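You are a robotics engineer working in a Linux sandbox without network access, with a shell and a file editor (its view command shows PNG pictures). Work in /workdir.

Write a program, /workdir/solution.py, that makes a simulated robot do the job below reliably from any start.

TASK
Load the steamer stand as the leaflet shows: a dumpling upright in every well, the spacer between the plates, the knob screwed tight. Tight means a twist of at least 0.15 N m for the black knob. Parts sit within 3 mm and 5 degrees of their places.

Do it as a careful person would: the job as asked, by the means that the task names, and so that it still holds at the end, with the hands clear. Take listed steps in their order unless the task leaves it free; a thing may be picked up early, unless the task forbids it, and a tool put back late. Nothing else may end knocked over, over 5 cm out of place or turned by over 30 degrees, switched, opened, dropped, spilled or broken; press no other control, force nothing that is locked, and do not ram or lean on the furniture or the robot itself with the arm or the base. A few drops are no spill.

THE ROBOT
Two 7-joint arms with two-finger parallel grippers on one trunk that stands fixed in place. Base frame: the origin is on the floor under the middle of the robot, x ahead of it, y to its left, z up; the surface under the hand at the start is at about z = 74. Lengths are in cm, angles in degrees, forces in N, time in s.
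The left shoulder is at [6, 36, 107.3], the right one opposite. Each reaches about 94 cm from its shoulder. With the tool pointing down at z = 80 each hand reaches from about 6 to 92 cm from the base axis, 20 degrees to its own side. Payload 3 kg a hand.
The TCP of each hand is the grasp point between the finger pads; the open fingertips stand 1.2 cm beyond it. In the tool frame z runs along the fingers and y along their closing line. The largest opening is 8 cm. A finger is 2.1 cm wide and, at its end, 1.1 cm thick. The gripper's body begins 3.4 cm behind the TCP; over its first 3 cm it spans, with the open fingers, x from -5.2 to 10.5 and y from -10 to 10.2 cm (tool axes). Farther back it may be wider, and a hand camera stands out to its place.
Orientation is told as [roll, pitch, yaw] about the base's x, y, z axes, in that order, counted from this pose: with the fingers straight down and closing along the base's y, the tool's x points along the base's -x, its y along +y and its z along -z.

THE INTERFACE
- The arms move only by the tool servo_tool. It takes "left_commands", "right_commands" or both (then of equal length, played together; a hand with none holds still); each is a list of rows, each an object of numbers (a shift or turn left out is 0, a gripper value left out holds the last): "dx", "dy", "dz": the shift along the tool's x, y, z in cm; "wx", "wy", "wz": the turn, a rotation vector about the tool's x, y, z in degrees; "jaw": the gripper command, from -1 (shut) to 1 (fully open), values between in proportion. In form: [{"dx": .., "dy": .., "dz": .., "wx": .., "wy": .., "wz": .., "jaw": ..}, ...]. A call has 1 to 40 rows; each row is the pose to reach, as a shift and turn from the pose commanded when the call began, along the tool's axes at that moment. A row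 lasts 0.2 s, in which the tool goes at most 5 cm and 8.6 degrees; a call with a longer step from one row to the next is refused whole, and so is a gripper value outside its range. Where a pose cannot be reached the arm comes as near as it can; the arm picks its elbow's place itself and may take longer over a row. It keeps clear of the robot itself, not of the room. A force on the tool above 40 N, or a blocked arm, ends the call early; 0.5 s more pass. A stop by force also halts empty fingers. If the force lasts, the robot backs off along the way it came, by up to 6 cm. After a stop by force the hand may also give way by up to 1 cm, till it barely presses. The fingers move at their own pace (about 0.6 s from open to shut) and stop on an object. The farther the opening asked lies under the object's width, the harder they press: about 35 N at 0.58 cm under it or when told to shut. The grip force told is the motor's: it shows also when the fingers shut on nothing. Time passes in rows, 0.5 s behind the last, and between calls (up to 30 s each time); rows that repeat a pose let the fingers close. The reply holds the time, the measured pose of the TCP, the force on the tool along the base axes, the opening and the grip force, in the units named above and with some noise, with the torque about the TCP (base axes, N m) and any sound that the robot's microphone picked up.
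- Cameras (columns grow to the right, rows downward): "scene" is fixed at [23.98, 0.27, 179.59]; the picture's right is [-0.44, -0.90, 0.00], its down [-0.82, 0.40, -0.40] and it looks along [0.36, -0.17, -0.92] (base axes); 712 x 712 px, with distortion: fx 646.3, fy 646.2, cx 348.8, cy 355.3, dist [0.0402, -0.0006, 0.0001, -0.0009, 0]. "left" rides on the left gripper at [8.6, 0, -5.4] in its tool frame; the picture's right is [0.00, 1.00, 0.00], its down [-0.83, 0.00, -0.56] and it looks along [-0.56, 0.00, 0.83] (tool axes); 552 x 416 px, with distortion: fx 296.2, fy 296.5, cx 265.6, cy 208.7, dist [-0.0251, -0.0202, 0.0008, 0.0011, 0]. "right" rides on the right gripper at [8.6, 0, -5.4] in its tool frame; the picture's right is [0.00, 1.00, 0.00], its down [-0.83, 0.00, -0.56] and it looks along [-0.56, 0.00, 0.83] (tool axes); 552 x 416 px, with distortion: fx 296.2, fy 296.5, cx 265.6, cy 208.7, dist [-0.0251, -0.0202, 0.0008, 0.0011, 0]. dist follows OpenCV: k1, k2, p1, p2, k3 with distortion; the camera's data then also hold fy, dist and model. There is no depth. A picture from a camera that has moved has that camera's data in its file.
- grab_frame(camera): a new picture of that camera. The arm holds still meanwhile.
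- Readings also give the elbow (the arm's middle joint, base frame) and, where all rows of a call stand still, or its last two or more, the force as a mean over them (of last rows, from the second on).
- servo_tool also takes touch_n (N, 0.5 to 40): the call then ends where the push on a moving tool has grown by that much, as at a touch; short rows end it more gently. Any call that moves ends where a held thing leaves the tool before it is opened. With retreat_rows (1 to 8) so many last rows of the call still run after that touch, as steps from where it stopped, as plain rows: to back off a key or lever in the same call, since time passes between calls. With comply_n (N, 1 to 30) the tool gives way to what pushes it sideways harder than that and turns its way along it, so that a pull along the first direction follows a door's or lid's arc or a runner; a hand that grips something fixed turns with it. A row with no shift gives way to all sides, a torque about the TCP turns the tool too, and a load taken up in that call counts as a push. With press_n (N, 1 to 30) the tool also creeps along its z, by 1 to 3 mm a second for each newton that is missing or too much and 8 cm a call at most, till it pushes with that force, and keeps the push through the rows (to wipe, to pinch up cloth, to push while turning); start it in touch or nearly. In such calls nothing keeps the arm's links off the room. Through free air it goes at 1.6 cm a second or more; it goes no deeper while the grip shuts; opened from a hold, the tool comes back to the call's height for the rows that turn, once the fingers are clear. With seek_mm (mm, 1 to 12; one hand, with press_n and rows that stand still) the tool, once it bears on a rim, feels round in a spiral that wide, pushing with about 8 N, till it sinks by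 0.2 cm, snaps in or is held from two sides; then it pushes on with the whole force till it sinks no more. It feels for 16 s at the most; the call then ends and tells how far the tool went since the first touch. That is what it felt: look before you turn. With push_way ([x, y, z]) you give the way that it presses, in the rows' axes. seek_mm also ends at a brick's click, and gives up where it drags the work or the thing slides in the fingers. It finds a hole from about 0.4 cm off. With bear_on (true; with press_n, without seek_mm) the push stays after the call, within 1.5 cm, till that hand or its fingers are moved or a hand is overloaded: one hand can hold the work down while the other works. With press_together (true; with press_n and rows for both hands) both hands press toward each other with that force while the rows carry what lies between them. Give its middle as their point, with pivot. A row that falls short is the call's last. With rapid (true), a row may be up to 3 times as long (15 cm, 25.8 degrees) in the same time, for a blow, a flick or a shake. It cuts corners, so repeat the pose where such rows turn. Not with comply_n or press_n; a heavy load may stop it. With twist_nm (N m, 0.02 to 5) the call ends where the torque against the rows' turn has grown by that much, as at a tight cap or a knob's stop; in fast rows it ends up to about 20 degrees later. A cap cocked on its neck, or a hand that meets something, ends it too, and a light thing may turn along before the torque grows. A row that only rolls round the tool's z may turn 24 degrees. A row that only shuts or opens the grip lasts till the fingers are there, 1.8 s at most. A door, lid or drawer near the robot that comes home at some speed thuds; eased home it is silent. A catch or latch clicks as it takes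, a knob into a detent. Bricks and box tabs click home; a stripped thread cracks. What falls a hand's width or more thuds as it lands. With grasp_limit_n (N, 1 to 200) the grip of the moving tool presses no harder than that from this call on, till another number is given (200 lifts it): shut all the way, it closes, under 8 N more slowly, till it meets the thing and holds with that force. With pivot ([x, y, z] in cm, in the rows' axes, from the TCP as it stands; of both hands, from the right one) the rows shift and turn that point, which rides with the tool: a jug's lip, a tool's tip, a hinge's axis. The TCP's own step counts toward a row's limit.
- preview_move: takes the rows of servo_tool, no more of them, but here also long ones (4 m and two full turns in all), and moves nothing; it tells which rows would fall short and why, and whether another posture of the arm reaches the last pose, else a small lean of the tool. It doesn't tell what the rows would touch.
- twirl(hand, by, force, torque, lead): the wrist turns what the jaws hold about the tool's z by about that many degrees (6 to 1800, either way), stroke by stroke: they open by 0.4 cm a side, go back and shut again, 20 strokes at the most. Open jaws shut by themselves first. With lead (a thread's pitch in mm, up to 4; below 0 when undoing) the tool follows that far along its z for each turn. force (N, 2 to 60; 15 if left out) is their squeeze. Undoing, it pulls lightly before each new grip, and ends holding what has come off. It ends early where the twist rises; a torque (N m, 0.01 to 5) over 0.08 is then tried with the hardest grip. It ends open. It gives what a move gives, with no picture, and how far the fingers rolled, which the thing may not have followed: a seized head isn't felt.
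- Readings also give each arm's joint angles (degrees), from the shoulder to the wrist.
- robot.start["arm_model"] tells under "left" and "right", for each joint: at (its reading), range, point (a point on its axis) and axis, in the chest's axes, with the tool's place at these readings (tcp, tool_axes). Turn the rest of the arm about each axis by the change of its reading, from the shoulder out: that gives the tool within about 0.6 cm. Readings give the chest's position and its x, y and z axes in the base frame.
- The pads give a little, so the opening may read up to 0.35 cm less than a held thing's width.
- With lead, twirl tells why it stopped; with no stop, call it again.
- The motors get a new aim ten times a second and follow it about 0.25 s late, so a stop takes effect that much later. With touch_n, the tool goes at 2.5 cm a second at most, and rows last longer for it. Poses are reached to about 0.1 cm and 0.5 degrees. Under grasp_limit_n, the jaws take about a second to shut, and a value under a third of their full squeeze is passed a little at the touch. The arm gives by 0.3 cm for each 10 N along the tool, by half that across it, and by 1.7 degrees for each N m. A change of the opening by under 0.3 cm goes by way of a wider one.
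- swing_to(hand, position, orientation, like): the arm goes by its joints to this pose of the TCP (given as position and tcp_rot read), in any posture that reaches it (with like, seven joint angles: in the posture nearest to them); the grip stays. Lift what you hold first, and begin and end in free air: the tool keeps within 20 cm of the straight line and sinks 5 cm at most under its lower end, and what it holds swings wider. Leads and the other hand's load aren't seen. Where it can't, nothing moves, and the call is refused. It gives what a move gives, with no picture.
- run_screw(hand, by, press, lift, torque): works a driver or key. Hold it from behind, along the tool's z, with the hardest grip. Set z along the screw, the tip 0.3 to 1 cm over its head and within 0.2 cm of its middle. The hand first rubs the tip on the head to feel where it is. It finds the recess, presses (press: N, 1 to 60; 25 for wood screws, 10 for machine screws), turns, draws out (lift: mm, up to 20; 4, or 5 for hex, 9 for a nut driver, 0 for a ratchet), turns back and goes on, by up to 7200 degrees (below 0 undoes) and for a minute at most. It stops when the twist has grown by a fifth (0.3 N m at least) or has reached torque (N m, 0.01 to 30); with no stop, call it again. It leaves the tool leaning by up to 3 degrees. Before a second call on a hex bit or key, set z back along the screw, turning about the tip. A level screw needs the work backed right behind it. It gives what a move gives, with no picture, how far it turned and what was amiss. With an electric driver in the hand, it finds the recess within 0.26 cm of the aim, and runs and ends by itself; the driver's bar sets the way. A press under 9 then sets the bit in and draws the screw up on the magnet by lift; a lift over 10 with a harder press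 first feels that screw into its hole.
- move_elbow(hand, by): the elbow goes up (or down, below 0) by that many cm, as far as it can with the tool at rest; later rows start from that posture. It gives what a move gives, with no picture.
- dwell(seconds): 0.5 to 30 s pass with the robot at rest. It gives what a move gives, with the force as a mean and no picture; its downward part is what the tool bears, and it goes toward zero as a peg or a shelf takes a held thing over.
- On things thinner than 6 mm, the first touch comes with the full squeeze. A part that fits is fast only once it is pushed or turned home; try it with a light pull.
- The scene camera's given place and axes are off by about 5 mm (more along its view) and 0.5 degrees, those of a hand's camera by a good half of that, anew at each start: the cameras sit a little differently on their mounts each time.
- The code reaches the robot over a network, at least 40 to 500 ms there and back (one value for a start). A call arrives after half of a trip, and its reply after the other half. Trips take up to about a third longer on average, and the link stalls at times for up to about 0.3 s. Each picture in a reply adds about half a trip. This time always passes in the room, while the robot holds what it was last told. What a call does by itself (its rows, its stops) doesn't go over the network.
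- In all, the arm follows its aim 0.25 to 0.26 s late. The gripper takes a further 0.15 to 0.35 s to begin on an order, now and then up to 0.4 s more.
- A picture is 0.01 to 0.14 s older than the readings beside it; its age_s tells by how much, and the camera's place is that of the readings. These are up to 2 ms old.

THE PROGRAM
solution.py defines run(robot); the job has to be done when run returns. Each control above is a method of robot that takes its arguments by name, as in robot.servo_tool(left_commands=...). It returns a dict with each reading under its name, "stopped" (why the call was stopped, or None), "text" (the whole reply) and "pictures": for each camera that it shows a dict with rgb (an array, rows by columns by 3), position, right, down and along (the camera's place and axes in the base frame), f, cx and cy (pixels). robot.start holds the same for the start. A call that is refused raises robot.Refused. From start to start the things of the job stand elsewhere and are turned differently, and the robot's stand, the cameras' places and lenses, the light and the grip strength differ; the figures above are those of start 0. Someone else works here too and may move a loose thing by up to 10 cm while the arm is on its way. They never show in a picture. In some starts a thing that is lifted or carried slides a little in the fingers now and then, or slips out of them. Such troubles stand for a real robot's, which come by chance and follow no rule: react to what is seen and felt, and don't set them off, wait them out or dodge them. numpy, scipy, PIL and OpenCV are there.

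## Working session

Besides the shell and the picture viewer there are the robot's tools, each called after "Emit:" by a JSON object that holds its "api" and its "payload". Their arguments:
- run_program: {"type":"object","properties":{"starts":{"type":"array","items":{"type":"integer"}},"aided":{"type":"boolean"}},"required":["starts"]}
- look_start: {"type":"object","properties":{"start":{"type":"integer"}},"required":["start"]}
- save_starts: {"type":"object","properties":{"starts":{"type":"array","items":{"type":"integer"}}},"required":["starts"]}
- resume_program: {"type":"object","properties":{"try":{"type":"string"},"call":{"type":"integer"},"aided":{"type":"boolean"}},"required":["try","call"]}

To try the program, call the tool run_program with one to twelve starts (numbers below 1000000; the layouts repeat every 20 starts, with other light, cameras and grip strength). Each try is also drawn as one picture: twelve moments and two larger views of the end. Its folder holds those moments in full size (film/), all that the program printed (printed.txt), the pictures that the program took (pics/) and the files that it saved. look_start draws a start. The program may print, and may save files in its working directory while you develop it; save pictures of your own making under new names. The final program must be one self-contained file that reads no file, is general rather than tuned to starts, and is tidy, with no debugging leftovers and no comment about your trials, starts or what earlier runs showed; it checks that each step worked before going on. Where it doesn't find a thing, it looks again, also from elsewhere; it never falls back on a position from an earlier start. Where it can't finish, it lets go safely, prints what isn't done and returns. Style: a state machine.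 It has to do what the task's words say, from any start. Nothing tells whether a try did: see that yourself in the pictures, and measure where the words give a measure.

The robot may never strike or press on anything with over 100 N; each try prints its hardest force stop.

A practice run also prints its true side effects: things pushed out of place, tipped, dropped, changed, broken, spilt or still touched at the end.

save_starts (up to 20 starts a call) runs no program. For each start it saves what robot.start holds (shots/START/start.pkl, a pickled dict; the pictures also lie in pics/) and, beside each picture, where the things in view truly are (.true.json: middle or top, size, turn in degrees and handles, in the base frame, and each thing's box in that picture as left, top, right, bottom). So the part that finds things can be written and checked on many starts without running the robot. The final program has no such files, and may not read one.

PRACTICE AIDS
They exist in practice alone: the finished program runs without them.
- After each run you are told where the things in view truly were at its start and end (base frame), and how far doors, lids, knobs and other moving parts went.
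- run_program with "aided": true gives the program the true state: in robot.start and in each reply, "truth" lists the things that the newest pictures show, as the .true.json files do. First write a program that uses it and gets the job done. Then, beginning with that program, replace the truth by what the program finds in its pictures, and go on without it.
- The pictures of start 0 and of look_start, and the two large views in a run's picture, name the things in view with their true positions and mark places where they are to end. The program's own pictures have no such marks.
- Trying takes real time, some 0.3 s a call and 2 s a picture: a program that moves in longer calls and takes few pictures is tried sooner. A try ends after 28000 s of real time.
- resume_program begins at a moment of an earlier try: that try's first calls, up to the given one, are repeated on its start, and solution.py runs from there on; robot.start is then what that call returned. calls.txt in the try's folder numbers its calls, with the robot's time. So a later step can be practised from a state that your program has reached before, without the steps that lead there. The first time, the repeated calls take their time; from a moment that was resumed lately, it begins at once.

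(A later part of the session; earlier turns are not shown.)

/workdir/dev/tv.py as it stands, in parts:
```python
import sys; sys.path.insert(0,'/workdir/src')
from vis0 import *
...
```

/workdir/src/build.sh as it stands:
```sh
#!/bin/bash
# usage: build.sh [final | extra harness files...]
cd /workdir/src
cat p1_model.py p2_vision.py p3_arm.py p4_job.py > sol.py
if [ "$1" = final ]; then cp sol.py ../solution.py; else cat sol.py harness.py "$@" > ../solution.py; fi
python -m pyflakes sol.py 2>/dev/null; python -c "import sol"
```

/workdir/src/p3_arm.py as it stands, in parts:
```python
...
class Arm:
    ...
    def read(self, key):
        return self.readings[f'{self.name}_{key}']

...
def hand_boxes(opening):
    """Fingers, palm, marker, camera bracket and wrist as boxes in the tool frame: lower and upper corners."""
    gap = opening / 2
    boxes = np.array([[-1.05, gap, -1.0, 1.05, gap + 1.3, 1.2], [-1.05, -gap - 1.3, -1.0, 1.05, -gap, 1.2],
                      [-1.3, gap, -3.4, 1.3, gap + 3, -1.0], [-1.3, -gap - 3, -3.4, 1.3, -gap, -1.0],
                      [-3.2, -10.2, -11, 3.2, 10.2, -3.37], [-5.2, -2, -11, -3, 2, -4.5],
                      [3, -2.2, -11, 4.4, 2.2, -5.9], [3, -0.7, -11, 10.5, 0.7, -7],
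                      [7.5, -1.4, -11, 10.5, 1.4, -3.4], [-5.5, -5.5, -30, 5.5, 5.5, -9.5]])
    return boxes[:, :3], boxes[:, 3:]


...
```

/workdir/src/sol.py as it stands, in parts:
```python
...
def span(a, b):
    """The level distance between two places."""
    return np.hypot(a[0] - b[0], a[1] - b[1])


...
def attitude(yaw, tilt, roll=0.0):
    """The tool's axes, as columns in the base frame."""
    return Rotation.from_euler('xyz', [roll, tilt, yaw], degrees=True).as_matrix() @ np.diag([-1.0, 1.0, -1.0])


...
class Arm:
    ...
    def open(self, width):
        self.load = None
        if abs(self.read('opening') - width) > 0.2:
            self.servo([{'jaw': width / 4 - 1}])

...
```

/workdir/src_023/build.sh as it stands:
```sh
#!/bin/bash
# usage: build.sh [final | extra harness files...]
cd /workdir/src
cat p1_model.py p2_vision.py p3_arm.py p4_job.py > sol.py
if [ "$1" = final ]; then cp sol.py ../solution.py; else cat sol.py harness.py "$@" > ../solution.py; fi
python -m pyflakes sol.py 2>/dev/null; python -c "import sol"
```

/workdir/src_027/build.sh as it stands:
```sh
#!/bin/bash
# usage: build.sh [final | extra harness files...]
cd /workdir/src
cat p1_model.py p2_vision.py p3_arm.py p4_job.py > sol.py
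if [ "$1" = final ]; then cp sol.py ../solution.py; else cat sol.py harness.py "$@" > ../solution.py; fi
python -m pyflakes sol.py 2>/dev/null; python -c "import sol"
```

```bash
cd /workdir; for s in 20 23 27 30 24; do echo == $s; grep -E "SETBACK|TOPPLED\? stand|NEAR|make_room/set_down" runs/030_start$s/log.txt | cut -c1-190; done
```

```text
== 20
 154.1 NEAR 0 [65.62 -8.81 75.02]
 217.2 SETBACK the dumpling slipped out of the fingers dumplings/dumplings/carry_to/travel/rise/go
 263.2 r make_room/set_down/slide [55.56, -8.78, 88.66] [0.2, 0.0, 58.7] F [-0.2, -0.4, -6.3] Tz 0.0 op 0.71 ff 41.9 J [ 15  18  13 123  -7  38 -25] E135 HELD [0.05 0.02 6.76] tilt 0 yaw -14
 265.0 r make_room/set_down/go [51.92, -8.95, 88.85] [-0.2, 0.4, 58.7] F [-0.4, 0.5, -6.0] Tz -0.01 op 0.71 ff 42.0 J [ 15  14  14 130  -6  36 -23] E136 HELD [0.01 0.01 6.75] tilt 0 yaw -148
 266.9 r make_room/set_down/lower_and_let_go/slide [51.82, -8.96, 88.18] [-0.2, 0.4, 58.7] F [0.7, 0.3, -5.5] Tz 0.01 op 0.71 ff 42.5 J [ 15  15  14 130  -7  35 -23] E136 HELD [-0.    0.02  
 268.1 r make_room/set_down/lower_and_let_go/let_go/open [51.86, -8.95, 88.18] [-0.2, 0.4, 58.7] F [0.4, -0.2, -1.1] Tz 0.01 op 3.0 ff 0.1 J [ 15  15  14 130  -7  35 -23] E136  
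 269.5 r make_room/set_down/lower_and_let_go/let_go/rise/go [51.7, -8.97, 92.52] [-0.2, 0.4, 58.7] F [1.0, -0.4, -0.6] Tz -0.01 op 3.0 ff 0.1 J [ 15   9  15 130  -4  40 -24] E137  
 528.8 SETBACK forced dumplings
 596.0 SETBACK the dumpling slipped out of the fingers dumplings/dumplings/carry_to/travel/go
 642.9 r make_room/set_down/slide [51.79, -8.87, 88.84] [0.1, -10.0, 120.5] F [0.8, -0.4, -7.5] Tz 0.02 op 0.67 ff 41.9 J [ -6  16  34 130   0  36 -93] E136 HELD [1.34 0.05 6.91] tilt 0 yaw 
 644.3 r make_room/set_down/go [51.82, -7.78, 89.14] [0.1, -10.0, 120.6] F [-0.1, -0.2, -7.7] Tz 0.02 op 0.67 ff 42.2 J [ -5  17  35 129   0  36 -92] E136 HELD [ 1.28 -0.07  6.92] tilt 0 yaw
 646.0 r make_room/set_down/lower_and_let_go/slide [51.88, -7.64, 88.42] [0.0, -10.0, 120.6] F [-0.1, -0.8, -7.3] Tz 0.01 op 0.67 ff 41.2 J [ -5  18  34 129   0  35 -92] E135 HELD [1.28 0.01
 647.2 r make_room/set_down/lower_and_let_go/let_go/open [51.89, -7.63, 88.44] [0.0, -10.0, 120.6] F [-0.6, 0.0, 1.4] Tz -0.02 op 2.97 ff 0.0 J [ -5  18  34 129   0  35 -92] E135  
 648.6 r make_room/set_down/lower_and_let_go/let_go/rise/go [51.82, -7.67, 92.45] [0.0, -10.0, 120.6] F [0.8, -0.4, 0.3] Tz 0.02 op 2.97 ff 0.1 J [ -6  13  36 128   3  40 -94] E136  
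== 23
 154.8 NEAR 180 [46.15 -3.12 75.04]
 418.1 SETBACK forced dumplings
 465.6 r make_room/set_down/slide [56.15, -3.06, 88.58] [0.2, 0.1, 63.4] F [-0.3, 0.7, -8.0] Tz 0.02 op 0.7 ff 38.0 J [ 16  24  17 116 -10  41 -23] E133 HELD [-0.09 -0.04  6.78] tilt 0 yaw -
 467.7 r make_room/set_down/go [60.72, -3.31, 88.86] [0.2, 0.0, 63.4] F [0.0, 0.1, -8.6] Tz -0.01 op 0.7 ff 38.0 J [ 15  29  16 107 -11  45 -25] E131 HELD [ 0.   -0.    6.76] tilt 0 yaw -153
 469.5 r make_room/set_down/lower_and_let_go/slide [60.82, -3.37, 88.22] [0.1, -0.1, 63.4] F [-0.1, 0.7, -5.6] Tz 0.04 op 0.7 ff 38.3 J [ 15  30  16 107 -11  44 -25] E131 HELD [-0.04  0.04  
 470.9 r make_room/set_down/lower_and_let_go/let_go/open [60.83, -3.37, 88.23] [0.1, -0.1, 63.4] F [-1.0, -0.2, 0.1] Tz 0.04 op 2.99 ff 0.1 J [ 15  30  16 107 -11  44 -25] E131  
 472.3 r make_room/set_down/lower_and_let_go/let_go/rise/go [60.78, -3.36, 92.54] [0.1, -0.1, 63.4] F [-0.9, -0.2, -0.1] Tz 0.01 op 2.99 ff 0.1 J [ 14  25  17 106  -9  49 -26] E132  
 600.6 SETBACK the dumpling slipped out of the fingers dumplings/dumplings/carry_to/travel/rise/go
== 27
  33.3 SETBACK the stand has moved calibrate
 117.5 l make_room/set_down/slide [71.85, 4.89, 88.79] [0.4, -0.1, 4.8] F [-1.0, 0.4, -5.2] Tz 0.02 op 0.7 ff 33.8 J [27 43 -2 81  1 55 29] E125 HELD [ 0.06 -0.03  6.99] tilt 0 yaw -125 
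 119.0 l make_room/set_down/go [70.37, 4.0, 88.97] [0.0, 0.1, 4.8] F [0.4, -0.1, -5.4] Tz 0.01 op 0.7 ff 34.2 J [28 41 -2 84  1 54 30] E125 HELD [0.06 0.01 6.87] tilt 0 yaw -125 
 120.8 l make_room/set_down/lower_and_let_go/slide [70.33, 4.02, 88.36] [0.0, 0.2, 4.8] F [-0.1, -0.2, -4.8] Tz 0.0 op 0.7 ff 33.8 J [28 42 -2 84  1 53 30] E125 HELD [ 0.01 -0.02  6.86] tilt
 121.9 l make_room/set_down/lower_and_let_go/let_go/open [70.32, 4.02, 88.4] [-0.3, -0.3, 4.8] F [-0.2, -0.4, 0.7] Tz -0.02 op 2.95 ff 0.0 J [28 41 -2 84  1 52 30] E125  
 123.3 l make_room/set_down/lower_and_let_go/let_go/rise/go [70.28, 4.09, 92.48] [0.4, -0.2, 4.8] F [-0.7, -0.3, 0.4] Tz -0.01 op 2.95 ff 0.1 J [28 38 -2 83  1 57 30] E127  
 182.2 NEAR 20 [79.84  7.36 75.04]
 426.3 SETBACK forced dumplings
== 30
 167.4 NEAR 0 [60.9   2.02 75.04]
 493.8 SETBACK forced dumplings
 536.1 l make_room/set_down/slide [50.63, 1.94, 88.55] [0.1, 0.0, -7.7] F [1.0, 0.0, -6.6] Tz -0.02 op 0.71 ff 28.7 J [ 10  20  27 124 -14  38  39] E134 HELD [0.04 0.04 6.75] tilt 0 yaw -81 
 538.3 l make_room/set_down/go [47.64, 3.17, 88.84] [0.0, -0.1, -7.7] F [0.5, -0.1, -7.8] Tz 0.01 op 0.71 ff 28.6 J [  9  15  28 131 -12  35  39] E136 HELD [0.06 0.02 6.84] tilt 0 yaw -81 
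 540.3 l make_room/set_down/lower_and_let_go/slide [47.63, 3.16, 88.23] [0.0, -0.1, -7.7] F [-0.2, -0.8, -6.5] Tz -0.02 op 0.71 ff 28.9 J [  9  16  28 131 -13  35  39] E136 HELD [0.05 0.04 6
 542.0 l make_room/set_down/lower_and_let_go/let_go/open [47.63, 3.16, 88.24] [0.0, -0.1, -7.7] F [0.0, 0.9, -0.9] Tz 0.03 op 3.02 ff 0.0 J [  9  16  28 131 -13  35  39] E136  
 543.7 l make_room/set_down/lower_and_let_go/let_go/rise/go [47.64, 3.16, 92.53] [0.0, -0.1, -7.7] F [0.1, -0.3, 0.2] Tz 0.02 op 3.02 ff 0.0 J [  8  10  30 130  -8  40  36] E137  
== 24
  32.5 SETBACK the stand has moved calibrate
 119.0 r make_room/set_down/slide [66.44, -2.9, 88.79] [0.2, -0.1, 58.6] F [-0.6, 1.3, -5.0] Tz -0.04 op 0.68 ff 40.2 J [ 13  38  18  93 -14  51 -21] E127 HELD [-0.02 -0.08  6.89] tilt 0 yaw
 120.6 r make_room/set_down/go [66.5, -0.31, 88.91] [0.1, -0.2, 58.6] F [0.8, 0.4, -4.9] Tz -0.02 op 0.68 ff 41.2 J [ 15  40  18  89 -14  52 -19] E126 HELD [ 0.02 -0.01  6.91] tilt 0 yaw -14
 122.3 r make_room/set_down/lower_and_let_go/slide [66.55, -0.3, 88.27] [0.1, -0.2, 58.6] F [0.0, 0.6, -3.0] Tz 0.02 op 0.68 ff 40.9 J [ 15  40  18  89 -14  52 -19] E126 HELD [-0.   -0.05  6
 123.5 r make_room/set_down/lower_and_let_go/let_go/open [66.55, -0.37, 88.32] [0.1, -0.2, 58.6] F [-0.3, 0.4, 0.7] Tz -0.01 op 2.98 ff 0.1 J [ 15  40  18  89 -14  52 -19] E126  
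 124.8 r make_room/set_down/lower_and_let_go/let_go/rise/go [66.57, -0.44, 92.52] [0.1, -0.2, 58.6] F [-0.3, 0.3, -0.4] Tz 0.0 op 2.98 ff 0.0 J [ 14  37  19  88 -13  56 -20] E128  
 184.5 SETBACK the plate had to be brought to a better place first lower_plate/mount_plate/fetch
 262.4 NEAR 20 [76.01  3.04 75.05]
 409.9 SETBACK the right hand did not get through: stopped in row 6 (right hand): the force on the tool changed by as much as was asked; the commanded pose now lies on the row's line, as far
 460.3 r make_room/set_down/slide [67.16, -0.63, 92.27] [0.1, 0.1, 30.1] F [-0.3, -1.1, -0.5] Tz 0.03 op 0.0 ff 31.8 J [  5  41  30  86 -23  58  12] E127 HELD [ 0.24  0.05 10.87] tilt 0 yaw 
 460.3 SETBACK the stand slipped out of the fingers make_room/set_down/slide
 501.2 r make_room/set_down/slide [66.96, -0.71, 92.67] [0.2, 0.0, 89.9] F [0.5, 0.0, -6.0] Tz 0.01 op 0.71 ff 41.3 J [  1  42  36  87 -27  60 -45] E127 HELD [-0.01 -0.06  6.87] tilt 0 yaw -
 503.5 r make_room/set_down/go [66.2, -6.86, 92.71] [0.2, 0.0, 90.0] F [0.6, -0.5, -5.8] Tz 0.01 op 0.71 ff 40.7 J [ -5  35  37  97 -25  55 -49] E129 HELD [ 0.04 -0.02  6.91] tilt 0 yaw -179
 508.9 r make_room/set_down/lower_and_let_go/slide [66.22, -6.89, 88.31] [0.2, 0.0, 89.9] F [0.3, -0.5, -5.3] Tz 0.02 op 0.71 ff 41.3 J [ -4  39  34  98 -27  51 -47] E128 HELD [ 0.01 -0.    
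 510.1 r make_room/set_down/lower_and_let_go/let_go/open [66.22, -6.89, 88.32] [0.2, 0.0, 89.9] F [0.5, 0.6, -0.4] Tz 0.0 op 3.0 ff 0.1 J [ -4  39  34  98 -27  51 -47] E128  
 511.4 r make_room/set_down/lower_and_let_go/let_go/rise/go [66.06, -6.95, 92.53] [-0.4, -0.3, 90.0] F [-0.7, 0.4, 0.6] Tz 0.0 op 3.0 ff 0.0 J [ -5  35  36  98 -25  54 -49] E129  
 737.0 SETBACK forced dumplings
 783.3 r make_room/set_down/slide [66.14, -5.73, 88.71] [0.0, 0.4, 47.0] F [0.9, 0.6, -7.6] Tz -0.02 op 0.7 ff 40.6 J [ -5  41  38  96 -30  53  -2] E127 HELD [-0.04  0.05  6.91] tilt 0 yaw -
 784.7 r make_room/set_down/go [66.07, -7.48, 89.06] [0.0, 0.4, 47.0] F [1.2, -0.3, -7.2] Tz -0.04 op 0.7 ff 41.5 J [ -8  40  39  98 -31  53  -3] E127 HELD [-0.05 -0.04  6.86] tilt 0 yaw -13
 786.3 r make_room/set_down/lower_and_let_go/slide [66.09, -7.46, 88.31] [-0.1, 0.3, 47.0] F [0.9, -0.2, -7.2] Tz 0.01 op 0.7 ff 40.7 J [ -8  40  39  98 -31  52  -2] E127 HELD [-0.01 -0.02  
 787.5 r make_room/set_down/lower_and_let_go/let_go/open [66.09, -7.45, 88.33] [-0.1, 0.3, 47.0] F [-0.4, -1.6, 0.3] Tz 0.02 op 3.04 ff 0.0 J [ -8  40  39  98 -31  52  -2] E127  
 788.9 r make_room/set_down/lower_and_let_go/let_go/rise/go [66.05, -7.44, 92.55] [-0.1, 0.3, 47.0] F [0.3, 0.2, 0.0] Tz -0.03 op 3.04 ff 0.1 J [ -9  36  41  98 -28  56  -4] E129  
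 978.9 SETBACK the knob had to be brought to a better place first knob/fetch
```

```bash
cd /workdir; dev/lg 030_start27 426 600 200 | grep -v "look_over_table/\(go\|park\|open\)" | sed -e 's/Tz [-0-9.]* //' | head -70
```

```text
 426.3 l upper_plate/check_top_plate/view_stack/travel/go [71.09,3.31,98.48] [0.3,10.1,-47.9] F [-0.2,-0.2,-0.2] op 4.02 ff 0.0 
 426.3 PIC 60 left upper_plate/check_top_plate/view_stack/look
 426.3 MEAS search plate [ 70.43 4.04 83.12 151.89 0.07 0.19] score 1.00 from guess 0.07 ERR [ 0.03 -0.06 0.12] yaw -0.1 tilt 0
 426.3 MEAS check_top_plate plate [ 70.43 4.04 83.12 151.89 0.06 0.18] score 1.00 from guess 0.00 ERR [ 0.03 -0.06 0.12] yaw -0.1 tilt 0
 426.3 SETBACK forced dumplings
 432.0 l recover/clear_hands/park/go [59.43,51.15,103.11] [0.0,0.1,-0.4] F [0.0,0.1,-0.4] op 4.02 ff 0.0 
 436.1 PIC 61 left recover/look_over_table/look
 440.2 PIC 62 right recover/look_over_table/look
 450.7 l make_room/view_stack/travel/go [71.21,3.09,98.6] [0.0,10.1,-71.1] F [0.2,0.0,0.0] op 7.97 ff 0.1 
 450.7 PIC 63 left make_room/view_stack/look
 450.7 MEAS search plate [ 70.43 4.04 83.1 151.95 -0.08 0.11] score 1.00 from guess 0.00 ERR [ 0.03 -0.06 0.1 ] yaw -0.1 tilt 0
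 455.6 l gather_strays/circle/use/park/go [58.66,51.38,102.96] [-0.1,-0.2,-0.3] F [0.1,-0.3,0.2] op 7.97 ff 0.0 
 459.7 r gather_strays/circle/travel/go [70.11,3.79,94.93] [0.1,0.0,-48.3] F [0.3,-1.0,-0.3] op 7.97 ff 0.0 
 459.7 PIC 64 right gather_strays/circle/look
 463.4 r gather_strays/circle/travel/go [70.72,4.05,94.68] [0.0,-0.1,31.8] F [0.2,0.1,-0.1] op 7.97 ff 0.1 
 463.4 PIC 65 right gather_strays/circle/look
 467.0 r gather_strays/circle/travel/go [70.36,4.13,94.71] [0.2,0.1,111.7] F [-0.3,-0.2,-0.3] op 7.97 ff 0.0 
 467.0 PIC 66 right gather_strays/circle/look
 467.0 ROUND []
 472.8 r d/dumplings/open [70.36,4.13,94.71] [0.2,0.1,112.2] F [-0.4,0.2,-1.3] op 5.99 ff 0.0 
 475.2 r d/dumplings/travel/go [54.88,-18.71,92.22] [-0.1,-0.2,149.2] F [-0.3,0.1,0.4] op 5.99 ff 0.1 
 475.2 PIC 67 right d/dumplings/sight/look
 475.2 MEAS sight dumpling [ 55.02 -18.51 75.04 0. 0. 0. ] score 0.83 from guess 0.25 ERR [ 0.02 -0.01 0.04] yaw 0.0 tilt 0
 475.2 MEAS sight dumpling [ 55.02 -18.51 75.04 0. 0. 0. ] score 0.87 from guess 0.26 ERR [ 0.02 -0.01 0.04] yaw 0.0 tilt 0
 478.1 r d/dumplings/grasp/hover/go [54.9,-18.26,81.83] [0.0,0.1,149.6] F [0.2,0.0,-0.3] op 5.99 ff 0.1 
 478.1 PIC 68 right d/dumplings/grasp/look
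 478.1 MEAS grasp dumpling [ 55.05 -18.54 75.04 0. 0. 0. ] score 0.69 from guess 0.05 ERR [ 0.05 -0.04 0.04] yaw 0.0 tilt 0
 481.5 r d/dumplings/grasp/straddle/go [55.05,-18.85,76.87] [-0.1,0.1,149.6] F [0.1,0.6,1.0] op 5.99 ff 0.1 
 482.5 r d/dumplings/grasp/straddle/settle [55.09,-18.58,76.78] [0.0,0.1,149.6] F [-0.3,0.3,0.9] op 5.99 ff 0.0 
 482.5 PIC 69 right d/dumplings/grasp/look
 482.5 TOPPLED? grasp None 3 truth tilt 0 [55.0,-18.5,76.9]
 482.5 MEAS grasp dumpling [ 55.13 -18.62 75.04 0. 0. 0. ] score 0.78 from guess 0.11 ERR [ 0.13 -0.12 0.04] yaw 0.0 tilt 0
 487.8 r d/dumplings/grasp/close_on/grip [55.09,-18.58,76.78] [0.0,0.1,149.6] F [0.0,-0.5,-0.9] op 3.7 ff 6.5 
 490.2 r d/dumplings/carry_to/travel/rise/go [55.07,-18.49,92.37] [-0.1,0.1,149.6] F [-0.6,-0.5,-0.6] op 3.7 ff 6.0 HELD [-0.11 -0.04 -0.13] tilt 0 yaw 157 
 493.3 r d/dumplings/carry_to/travel/go [66.47,5.99,92.58] [0.2,0.0,125.0] F [-0.2,-0.3,0.7] op 3.7 ff 6.0 HELD [-0.13 -0.01 -0.12] tilt 0 yaw 157 
 493.3 PIC 70 right d/dumplings/carry_to/look
 493.3 MEAS search plate [ 70.4 4.12 82.98 152.14 -0.1 -0.41] score 0.85 from guess 0.08 ERR [ 0. 0.02 -0.02] yaw 0.1 tilt 0
 497.8 r d/dumplings/seat_dumpling/go [66.31,6.29,87.95] [-0.2,-0.2,125.0] F [-0.2,0.1,-1.7] op 3.7 ff 6.1 HELD [-0.15 0.03 -0.15] tilt 0 yaw 157 
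 499.2 r d/dumplings/seat_dumpling/settle [66.43,6.23,86.74] [-0.2,-0.2,125.0] F [0.0,-0.5,0.4] op 3.7 ff 5.8 HELD [-0.08 -0.02 -0.16] tilt 0 yaw 157 
 500.3 r d/dumplings/seat_dumpling/settle [66.35,6.28,86.61] [-0.3,-0.2,125.0] F [-0.3,0.9,-0.1] op 3.7 ff 6.0 HELD [-0.13 -0.03 -0.19] tilt 0 yaw 157 
 501.3 r d/dumplings/seat_dumpling/settle [66.42,6.17,86.59] [-0.3,-0.2,124.9] F [0.2,-0.2,-1.2] op 3.7 ff 6.1 HELD [-0.12 -0.06 -0.21] tilt 0 yaw 157 
 502.4 r d/dumplings/seat_dumpling/settle [66.4,6.18,86.56] [-0.2,-0.2,125.0] F [0.1,-0.9,0.1] op 3.7 ff 6.5 HELD [-0.16 0.01 -0.14] tilt 0 yaw 157 
 504.2 r d/dumplings/seat_dumpling/slide [66.4,6.29,85.74] [-0.2,-0.2,125.0] F [-0.1,0.2,-0.2] op 3.7 ff 6.7 HELD [-0.15 0.02 -0.16] tilt 0 yaw 157 
 505.5 r d/dumplings/seat_dumpling/let_go/open [66.4,6.28,85.74] [-0.2,-0.2,125.0] F [-0.9,0.2,0.0] op 5.99 ff 0.1 
 507.1 r d/dumplings/seat_dumpling/let_go/rise/go [66.24,6.16,92.51] [0.0,0.0,125.0] F [-0.3,0.5,0.6] op 5.99 ff 0.1 
 508.6 r check_wells/view_stack/travel/go [69.88,5.05,98.39] [0.2,9.9,125.0] F [-0.3,-0.2,-0.1] op 5.99 ff 0.0 
 508.6 PIC 71 right check_wells/view_stack/look
 508.6 MEAS search plate [ 70.48 4.07 83.01 151.96 -1.17 -0.64] score 1.00 from guess 0.09 ERR [ 0.08 -0.03 0.21] yaw -0.0 tilt 1
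 508.6 MEAS check_wells dumpling [66.34 6.39 83.34 0. 0. 0. ] score 0.79 from guess 0.17 ERR [ 0.04 -0.01 0.14] yaw 0.0 tilt 1
 515.0 r d/dumplings/travel/go [66.11,-27.38,92.7] [0.2,-0.1,18.4] F [0.1,0.9,0.4] op 5.99 ff 0.1 
 515.0 PIC 72 right d/dumplings/sight/look
 515.0 MEAS sight dumpling [ 66.06 -27.1 75.04 0. 0. 0. ] score 0.83 from guess 0.03 ERR [-0.04 0. 0.04] yaw 0.0 tilt 0
 515.0 MEAS sight dumpling [ 66.06 -27.1 75.04 0. 0. 0. ] score 0.83 from guess 0.20 ERR [-0.04 0. 0.04] yaw 0.0 tilt 0
 518.0 r d/dumplings/grasp/hover/go [66.17,-27.24,81.93] [-0.2,-0.2,18.3] F [0.1,-0.1,-0.3] op 5.99 ff 0.0 
 518.0 PIC 73 right d/dumplings/grasp/look
 518.0 MEAS grasp dumpling [ 66. -27.1 75.04 0. 0. 0. ] score 0.65 from guess 0.05 ERR [-0.1 0. 0.04] yaw 0.0 tilt 0
 521.3 r d/dumplings/grasp/straddle/go [65.93,-27.02,76.54] [0.2,0.2,18.3] F [-0.4,-0.4,-0.3] op 5.99 ff 0.1 
 522.3 r d/dumplings/grasp/straddle/settle [65.87,-27.11,76.72] [0.2,0.2,18.3] F [-0.1,0.2,0.8] op 5.99 ff 0.0 
 523.4 r d/dumplings/grasp/straddle/settle [66.0,-27.04,76.74] [0.2,0.2,18.3] F [-0.4,-0.5,0.1] op 5.99 ff 0.0 
 523.4 PIC 74 right d/dumplings/grasp/look
 523.4 TOPPLED? grasp None 3 truth tilt 0 [66.1,-27.1,76.9]
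 523.4 MEAS grasp dumpling [ 65.86 -27.12 75.04 0. 0. 0. ] score 0.81 from guess 0.14 ERR [-0.24 -0.02 0.04] yaw 0.0 tilt 0
 528.1 r d/dumplings/grasp/close_on/grip [66.01,-27.04,76.75] [0.2,0.2,18.7] F [0.2,-0.2,-0.2] op 3.63 ff 5.3 
 530.6 r d/dumplings/carry_to/travel/rise/go [65.87,-27.08,92.46] [0.2,0.2,18.7] F [-0.4,-0.1,-0.2] op 3.63 ff 5.7 HELD [-0.05 0.07 -0.24] tilt 0 yaw 63 
 533.5 r d/dumplings/carry_to/travel/go [70.7,-0.28,92.49] [-0.2,0.3,68.8] F [1.1,0.0,-0.2] op 3.63 ff 5.6 HELD [-0.07 0.03 -0.21] tilt 0 yaw 63 
 533.5 PIC 75 right d/dumplings/carry_to/look
 533.5 MEAS search plate [ 70.45 3.99 83. 151.83 -0.96 -0.77] score 0.90 from guess 0.08 ERR [ 0.05 -0.11 0.2 ] yaw -0.2 tilt 1
 537.4 r d/dumplings/seat_dumpling/go [70.66,-0.59,87.86] [-0.2,0.3,68.8] F [-0.2,-0.8,-0.1] op 3.63 ff 5.6 HELD [-0.1 -0.01 -0.24] tilt 0 yaw 63 
 538.8 r d/dumplings/seat_dumpling/settle [70.65,-0.6,86.74] [-0.2,0.3,68.8] F [0.0,0.5,-0.2] op 3.63 ff 5.4 HELD [-0.11 -0.01 -0.26] tilt 0 yaw 64 
 539.9 r d/dumplings/seat_dumpling/settle [70.67,-0.62,86.56] [-0.2,0.3,68.8] F [-0.1,0.0,-0.1] op 3.63 ff 6.5 HELD [-0.12 0.01 -0.24] tilt 0 yaw 64 
```

```bash
cd /workdir; dev/lg 030_start24 365 412 220 | sed -e 's/Tz [-0-9.]* //' | head -70;  dev/lg 030_start24 500 600 220 | grep -E "MEAS|ROUND"
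```

```text
 365.9 r d/dumplings/grasp/straddle/go [75.63,-23.49,76.86] [0.2,7.9,10.0] F [0.6,-0.2,-0.1] op 6.02 ff 0.1 
 366.8 r d/dumplings/grasp/straddle/settle [75.63,-23.5,76.87] [0.2,7.9,10.0] F [-0.1,-0.7,-0.3] op 6.02 ff 0.1 
 366.8 PIC 51 right d/dumplings/grasp/look
 366.8 TOPPLED? grasp None 3 truth tilt 0 [75.8,-23.6,76.9]
 366.8 MEAS grasp dumpling [ 75.64 -23.6 75.05 0. 0. 0. ] score 0.73 from guess 0.06 ERR [-0.16 0. 0.05] yaw 0.0 tilt 0
 371.8 r d/dumplings/grasp/close_on/grip [75.63,-23.49,76.87] [0.2,7.9,10.0] F [-0.1,0.8,-0.2] op 3.59 ff 8.8 
 374.2 r d/dumplings/carry_to/travel/rise/go [75.59,-23.5,92.41] [-0.3,8.0,10.0] F [-0.3,-0.4,-0.5] op 3.59 ff 8.6 HELD [-0.09 -0.02 -0.1 ] tilt 0 yaw -63 
 377.3 r d/dumplings/carry_to/travel/go [68.24,-11.75,92.66] [-0.2,7.9,100.5] F [0.3,0.7,-1.4] op 3.59 ff 9.0 HELD [-0.13 0.01 -0.16] tilt 0 yaw -64 
 380.3 r d/dumplings/carry_to/travel/go [62.77,-2.87,92.64] [0.0,8.0,170.5] F [-0.6,0.2,-0.4] op 3.59 ff 9.1 HELD [-0.17 -0.04 -0.08] tilt 0 yaw -64 
 380.3 PIC 52 right d/dumplings/carry_to/look
 380.3 MEAS search plate [66.66 -0.46 77.26 90.99 -0.05 -2.39] score 1.00 from guess 0.03 ERR [ 0.06 -0.06 0.36] yaw -0.0 tilt 2
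 386.9 r d/dumplings/seat_dumpling/go [62.79,-2.87,82.1] [0.0,8.0,170.7] F [-0.2,1.1,-0.5] op 3.56 ff 6.4 HELD [-0.09 -0.05 -0.11] tilt 0 yaw -68 
 388.3 r d/dumplings/seat_dumpling/settle [62.77,-2.65,81.27] [0.0,8.4,171.0] F [-2.6,2.4,2.3] op 3.55 ff 7.4 HELD [-0.17 -0.02 -0.06] tilt 0 yaw -68 
 389.2 r d/dumplings/seat_dumpling/settle [62.73,-2.91,80.81] [0.0,8.3,170.9] F [-1.6,2.1,1.5] op 3.55 ff 7.2 HELD [-0.12 0.01 -0.11] tilt 0 yaw -68 
 390.2 r d/dumplings/seat_dumpling/settle [62.74,-2.92,80.81] [0.1,8.3,170.9] F [-2.2,1.7,2.7] op 3.55 ff 6.8 HELD [-0.13 0. -0.11] tilt 0 yaw -68 
 391.2 r d/dumplings/seat_dumpling/settle [62.72,-2.9,80.77] [0.0,8.3,170.8] F [-1.8,2.0,1.9] op 3.55 ff 6.9 HELD [-0.11 0.02 -0.05] tilt 0 yaw -68 
 392.4 r d/dumplings/seat_dumpling/slide [62.67,-2.88,80.64] [0.0,8.3,170.9] F [-1.4,0.2,0.0] op 3.55 ff 6.7 HELD [-0.17 -0.05 -0.09] tilt 0 yaw -68 ['STOP3: touch
 393.2 r d/dumplings/seat_dumpling/slide [62.75,-2.86,80.76] [0.0,8.0,170.5] F [0.3,0.1,1.2] op 3.55 ff 7.0 HELD [-0.15 -0.03 -0.06] tilt 0 yaw -68 
 394.5 r d/dumplings/seat_dumpling/let_go/open [62.74,-2.86,80.76] [0.0,8.0,170.5] F [-0.1,-0.2,-0.1] op 6.0 ff 0.0 
 396.5 r d/dumplings/seat_dumpling/let_go/rise/go [62.8,-2.93,92.45] [0.0,8.0,170.5] F [0.2,-0.8,-0.6] op 6.0 ff 0.0 
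 397.9 r check_wells/view_stack/travel/go [65.64,-0.22,95.66] [0.2,9.7,170.5] F [0.0,-0.5,0.1] op 6.0 ff 0.1 
 397.9 PIC 53 right check_wells/view_stack/look
 397.9 MEAS search plate [67.02 -0.64 77.28 92.68 -1.97 -0.42] score 1.00 from guess 0.41 ERR [ 0.12 -0.04 0.38] yaw -0.3 tilt 2
 400.4 r check_wells/view_stack/travel/go [65.99,-0.43,95.57] [-0.3,10.2,170.4] F [0.0,0.5,-0.3] op 6.0 ff 0.1 
 400.4 PIC 54 right check_wells/view_stack/look
 400.4 MEAS search plate [67.01 -0.65 77.28 92.67 -1.91 -0.27] score 1.00 from guess 0.02 ERR [ 0.11 -0.05 0.38] yaw -0.3 tilt 2
 400.4 MEAS check_wells dumpling [62.87 -2.99 77.55 0. 0. 0. ] score 0.96 from guess 0.31 ERR [0.07 0.01 0.15] yaw 0.0 tilt 2
 404.0 r check_wells/grasp/hover/open [66.04,-0.43,95.58] [-0.3,10.2,170.4] F [-0.7,-0.2,0.1] op 5.39 ff 0.1 
 405.3 r check_wells/grasp/hover/travel/go [62.81,-3.03,92.62] [0.3,7.9,170.5] F [0.5,0.3,-0.3] op 5.39 ff 0.0 
 407.1 r check_wells/grasp/hover/go [62.99,-3.02,84.84] [-0.1,8.3,170.0] F [0.1,1.0,-0.6] op 5.39 ff 0.1 
 407.1 PIC 55 right check_wells/grasp/look
 407.1 MEAS grasp dumpling [62.93 -2.99 77.55 0. 0. 0. ] score 0.74 from guess 0.06 ERR [0.13 0.01 0.15] yaw 0.0 tilt 2
 409.9 r check_wells/grasp/straddle/go [62.81,-2.78,80.6] [-0.2,8.2,170.2] F [-0.2,0.1,-0.9] op 5.39 ff 0.0 ['STOP6: touch
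 409.9 SETBACK the right hand did not get through: STOP6: touch
 411.9 r recover/clear_hands/park/rise/go [62.74,-2.72,92.55] [-0.2,8.2,170.2] F [-1.1,-0.3,-0.2] op 5.39 ff 0.2 
 519.0 MEAS search plate [66.25 -6.91 77.3 92.68 -1.2 -0.38] score 1.00 from guess 0.08 ERR [ 0.05 -0.01 0.4 ] yaw -0.3 tilt 2
 536.0 ROUND [('0.61',array([62. ,-9.16,77.55]),'0.1'),('0.53',array([66. ,-2.41,77.55]),'0.1'),('0.23',array([69.75,-9.91,77.55]),'7.7')]
 539.0 MEAS search plate [66.3 -6.9 77.26 92.72 -1.7 -0.47] score 1.00 from guess 0.05 ERR [ 0.1 -0. 0.36] yaw -0.3 tilt 2
 539.0 MEAS check_wells dumpling [62.16 -9.22 77.55 0. 0. 0. ] score 0.93 from guess 0.31 ERR [ 0.06 -0.02 0.15] yaw 0.0 tilt 2
 555.2 MEAS grasp dumpling [62.24 -9.22 77.55 0. 0. 0. ] score 0.70 from guess 0.08 ERR [ 0.14 -0.02 0.15] yaw 0.0 tilt 2
 558.2 MEAS grasp dumpling [62.27 -9.23 77.55 0. 0. 0. ] score 0.70 from guess 0.03 ERR [ 0.17 -0.03 0.15] yaw 0.0 tilt 2
 580.3 MEAS search plate [66.3 -6.91 77.26 92.77 -0.17 -0.21] score 1.00 from guess 0.01 ERR [-0. -0.01 0.06] yaw -0.2 tilt 0
 580.3 MEAS check_wells dumpling [62.38 -9.43 77.55 0. 0. 0. ] score 0.97 from guess 0.06 ERR [-0.02 -0.03 0.05] yaw 0.0 tilt 0
 580.3 MEAS check_wells dumpling [66.07 -2.24 77.55 0. 0. 0. ] score 0.85 from guess 0.08 ERR [-0.03 0.06 0.05] yaw 0.0 tilt 0
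 585.9 MEAS sight dumpling [ 65.39 -25.53 75.05 0. 0. 0. ] score 1.00 from guess 0.15 ERR [-0.01 -0.03 0.05] yaw 0.0 tilt 0
 585.9 MEAS sight dumpling [ 65.39 -25.53 75.05 0. 0. 0. ] score 1.00 from guess 0.04 ERR [-0.01 -0.03 0.05] yaw 0.0 tilt 0
 588.6 MEAS grasp dumpling [ 65.36 -25.55 75.05 0. 0. 0. ] score 0.83 from guess 0.04 ERR [-0.04 -0.05 0.05] yaw 0.0 tilt 0
 592.7 MEAS grasp dumpling [ 65.3 -25.58 75.05 0. 0. 0. ] score 0.61 from guess 0.06 ERR [-0.1 -0.08 0.05] yaw 0.0 tilt 0
```

```bash
cd /workdir/dev; cat > t27.py <<'EOF'
import sys,glob,re; sys.path.insert(0,'/workdir/src')
from sol import *
np.set_printoptions(precision=2,suppress=True)
def nums(s): return np.array([float(x) for x in re.findall(r'-?\d+\.?\d*(?:e-?\d+)?',s)])
rows=[]
for f in sorted(glob.glob(sys.argv[1] if len(sys.argv)>1 else '../runs/0[23]*/log.txt')):
    stand=None; Fs=[]; last=None
    for line in open(f):
        if 'MEAS search plate' in line or 'MEAS sight_stack plate' in line:
            new=nums(line[line.index('['):line.index(']')])[:3]
            if last is not None:
                rows.append(last+(span(new,stand),)); last=None
            stand=new
        m=re.match(r'\s*([\d.]+) ([lr]) (\S+) (\[.*?\]) (\[.*?\]) F (\[.*?\])',line)
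        if not m or stand is None: continue
        t,h,name,p,r,F=m.groups(); p,r,F=nums(p),nums(r),nums(F)
        if 'seat_dumpling' in name and 'let_go' not in name: Fs.append(np.hypot(*F[:2]))
        if 'seat_dumpling/let_go/open' in name:
            if p[2]<83:
                top=(np.r_[stand[:2],87.8]-p)@attitude(r[2],r[1],r[0])
                last=(f.split('/')[2],float(t),h,top,r[1],p[2],max(Fs))
            Fs=[]
rows.sort(key=lambda r:(round(r[4]/4),r[3][0]))
from collections import Counter
print(len(rows))
for r in rows:
    if r[6]>2.0 or r[7]>0.2 or r[5]>80.15: print(r[0],r[1],r[2],r[3],'tilt %.0f z %.2f F %.1f moved %.2f'%r[4:])
print()
c=Counter((r[2],int(round(r[4])),round(r[3][0]*2)/2,round(r[3][1]*2)/2) for r in rows)
print(sorted(c.items(),key=lambda k:k[0][1:]))
EOF
python t27.py
```

```text
104
029_start30 344.0 r [-6.87 -0.07 -5.47] tilt -20 z 80.32 F 1.1 moved 0.11
023_start5 367.9 r [-5.01  3.14 -5.73] tilt -15 z 80.96 F 1.3 moved 0.04
025_start1 223.3 r [-4.4  -3.04 -6.39] tilt -8 z 80.85 F 2.2 moved 0.46
030_start24 394.5 r [ 4.42 -3.01 -6.49] tilt 8 z 80.76 F 3.5 moved 0.40
025_start12 240.9 r [ 4.52 -2.93 -6.44] tilt 8 z 80.78 F 3.0 moved 0.26
030_start27 228.3 r [ 5.15  3.15 -6.24] tilt 15 z 80.43 F 0.8 moved 0.04
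023_start6 291.7 r [ 5.4  -2.89 -6.32] tilt 15 z 80.31 F 1.6 moved 0.01
023_start9 218.6 r [ 5.72 -2.4  -6.4 ] tilt 15 z 80.16 F 1.0 moved 0.05
029_start19 560.1 r [ 5.74 -2.24 -6.37] tilt 15 z 80.16 F 0.9 moved 0.03
025_start1 321.6 r [ 5.78 -2.47 -6.26] tilt 15 z 80.26 F 1.0 moved 0.09
025_start1 249.3 r [ 5.81 -2.19 -6.2 ] tilt 15 z 80.31 F 0.9 moved 0.05
027_start19 219.8 r [ 5.82 -2.31 -6.32] tilt 15 z 80.18 F 0.6 moved 0.07
027_start15 257.0 r [ 5.88  1.98 -6.34] tilt 15 z 80.16 F 0.9 moved 0.01
028_start20 182.6 r [ 5.9  -2.04 -6.24] tilt 15 z 80.23 F 0.9 moved 0.06
028_start22 176.3 r [ 5.91  1.63 -6.3 ] tilt 15 z 80.19 F 1.4 moved 0.04
023_start13 294.9 r [ 5.94  1.98 -6.25] tilt 15 z 80.23 F 0.7 moved 0.04
025_start12 171.4 r [ 5.94  1.93 -6.13] tilt 15 z 80.33 F 0.4 moved 0.03
023_start8 258.4 r [ 5.99 -1.79 -6.23] tilt 15 z 80.22 F 0.6 moved 0.03
025_start6 176.2 r [ 6.    1.89 -6.21] tilt 15 z 80.23 F 1.0 moved 0.05
029_start36 200.8 r [ 6.    1.72 -6.26] tilt 15 z 80.20 F 0.9 moved 0.04
029_start23 665.4 l [ 6.02  1.87 -6.28] tilt 15 z 80.17 F 0.6 moved 0.04
030_start23 315.0 r [ 6.03  1.99 -6.27] tilt 15 z 80.18 F 0.6 moved 0.03
025_start6 256.4 r [ 6.03 -1.81 -6.33] tilt 14 z 80.16 F 0.8 moved 0.04
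023_start10 312.5 r [ 6.04  2.2  -6.14] tilt 15 z 80.30 F 0.9 moved 0.10
027_start11 166.3 r [ 6.04 -2.2  -6.26] tilt 15 z 80.16 F 0.9 moved 0.09
027_start15 216.2 r [ 6.04 -1.6  -6.23] tilt 15 z 80.25 F 1.7 moved 0.06
027_start16 191.6 r [ 6.07  1.82 -6.21] tilt 15 z 80.22 F 1.3 moved 0.08
023_start5 177.8 r [ 6.08  1.69 -6.  ] tilt 15 z 80.42 F 0.5 moved 0.06
030_start24 613.6 r [ 6.09  1.65 -6.22] tilt 15 z 80.23 F 0.6 moved 0.05
027_start19 259.9 r [ 6.1  -1.86 -6.23] tilt 15 z 80.18 F 1.3 moved 0.01
025_start11 168.2 r [ 6.11  1.73 -6.25] tilt 15 z 80.17 F 1.0 moved 0.04
030_start23 229.0 r [ 6.12  1.81 -6.21] tilt 15 z 80.22 F 1.1 moved 0.02
030_start23 272.5 r [ 6.13 -1.62 -6.21] tilt 15 z 80.20 F 0.5 moved 0.07
027_start18 319.3 r [ 6.18  1.53 -6.24] tilt 15 z 80.16 F 1.5 moved 0.04
030_start27 270.3 r [ 6.24 -1.52 -6.17] tilt 15 z 80.24 F 1.0 moved 0.08
023_start5 394.8 r [ 5.87 -3.16 -5.82] tilt 22 z 80.22 F 0.8 moved 0.02
030_start27 316.7 r [ 6.43 -2.62 -5.62] tilt 22 z 80.22 F 1.0 moved 0.04
025_start11 284.6 r [ 6.29  2.8  -5.63] tilt 22 z 80.21 F 1.0 moved 0.00
023_start9 264.1 r [ 6.36 -2.58 -5.64] tilt 22 z 80.20 F 1.1 moved 0.01
025_start4 457.0 r [ 6.48 -2.57 -5.53] tilt 22 z 80.23 F 0.9 moved 0.01

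[(('r', -20, -7.0, 0.0), 1), (('r', -15, -5.5, -3.0), 2), (('r', -15, -5.0, 3.0), 1), (('r', -8, -4.5, -3.0), 1), (('r', 8, 4.5, -3.0), 2), (('r', 8, 5.5, -1.5), 2), (('l', 8, 5.5, -1.5), 1), (('r', 14, 6.0, -2.0), 1), (('r', 15, 5.0, 3.0), 1), (('r', 15, 5.5, -3.0), 3), (('l', 15, 5.5, -2.5), 1), (('r', 15, 5.5, -2.5), 1), (('r', 15, 5.5, -2.0), 1), (('r', 15, 6.0, -2.5), 6), (('r', 15, 6.0, -2.0), 22), (('r', 15, 6.0, -1.5), 12), (('r', 15, 6.0, 1.5), 7), (('r', 15, 6.0, 2.0), 31), (('l', 15, 6.0, 2.0), 1), (('r', 15, 6.5, -1.5), 1), (('r', 22, 6.0, -3.0), 1), (('r', 22, 6.5, -2.5), 3), (('r', 22, 6.5, 2.5), 1), (('r', 22, 6.5, 3.0), 1)]
```

```bash
cd /workdir/src; python - <<'EOF'
s=open('p3_arm.py').read()
old='''                      [3, -2.2, -11, 4.4, 2.2, -5.9], [3, -0.7, -11, 10.5, 0.7, -7],
                      [7.5, -1.4, -11, 10.5, 1.4, -3.4], [-5.5, -5.5, -30, 5.5, 5.5, -9.5]])'''
new='''                      [3, -2.2, -11, 4.4, 2.2, -5.9], [3, -0.7, -11, 10.5, 0.7, -7],
                      [7.5, -1.4, -11, 10.5, 1.4, -3.4],
                      [-4.3, -3.5, -11, 4.3, 3.5, -6.2], [-5.5, -5.5, -30, 5.5, 5.5, -9.5]])'''
assert old in s
open('p3_arm.py','w').write(s.replace(old,new))
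EOF
grep -c "set_down" ../runs/030_start27/log.txt; ../dev/lg 030_start27 182 200 120 | head -8; ./build.sh x_slip.py
```

```text
5
 182.2 l lower_plate/check_top_plate/view_stack/travel/go [70.93,4.83,95.68] [-0.1,10.0,70.1] F [-0.6,0.0,0.4] Tz 0.0 op
 182.2 PIC 30 left lower_plate/check_top_plate/view_stack/look
 182.2 MEAS search plate [70.54 3.97 77.29 91.9 -0.16 0.03] score 1.00 from guess 0.17 ERR [ 0.04 -0.03 0.09] yaw -0.1 t
 182.2 MEAS check_top_plate plate [70.54 3.97 77.29 91.89 -0.18 0.05] score 1.00 from guess 0.00 ERR [ 0.04 -0.03 0.09] 
 182.2 NEAR 20 [79.84 7.36 75.04]
 189.5 l d/dumplings/use/park/go [59.1,51.04,103.14] [-0.1,-0.1,0.1] F [-0.2,-0.2,0.3] Tz 0.02 op 3.99 ff 0.0 
 190.8 r d/dumplings/open [58.89,-51.17,103.08] [-0.1,-0.2,0.0] F [-0.1,0.3,1.7] Tz -0.01 op 5.97 ff 0.1 
 194.0 r d/dumplings/travel/go [65.35,-10.08,92.7] [0.3,15.1,43.7] F [0.4,0.2,0.0] Tz -0.03 op 5.97 ff 0.2 
```

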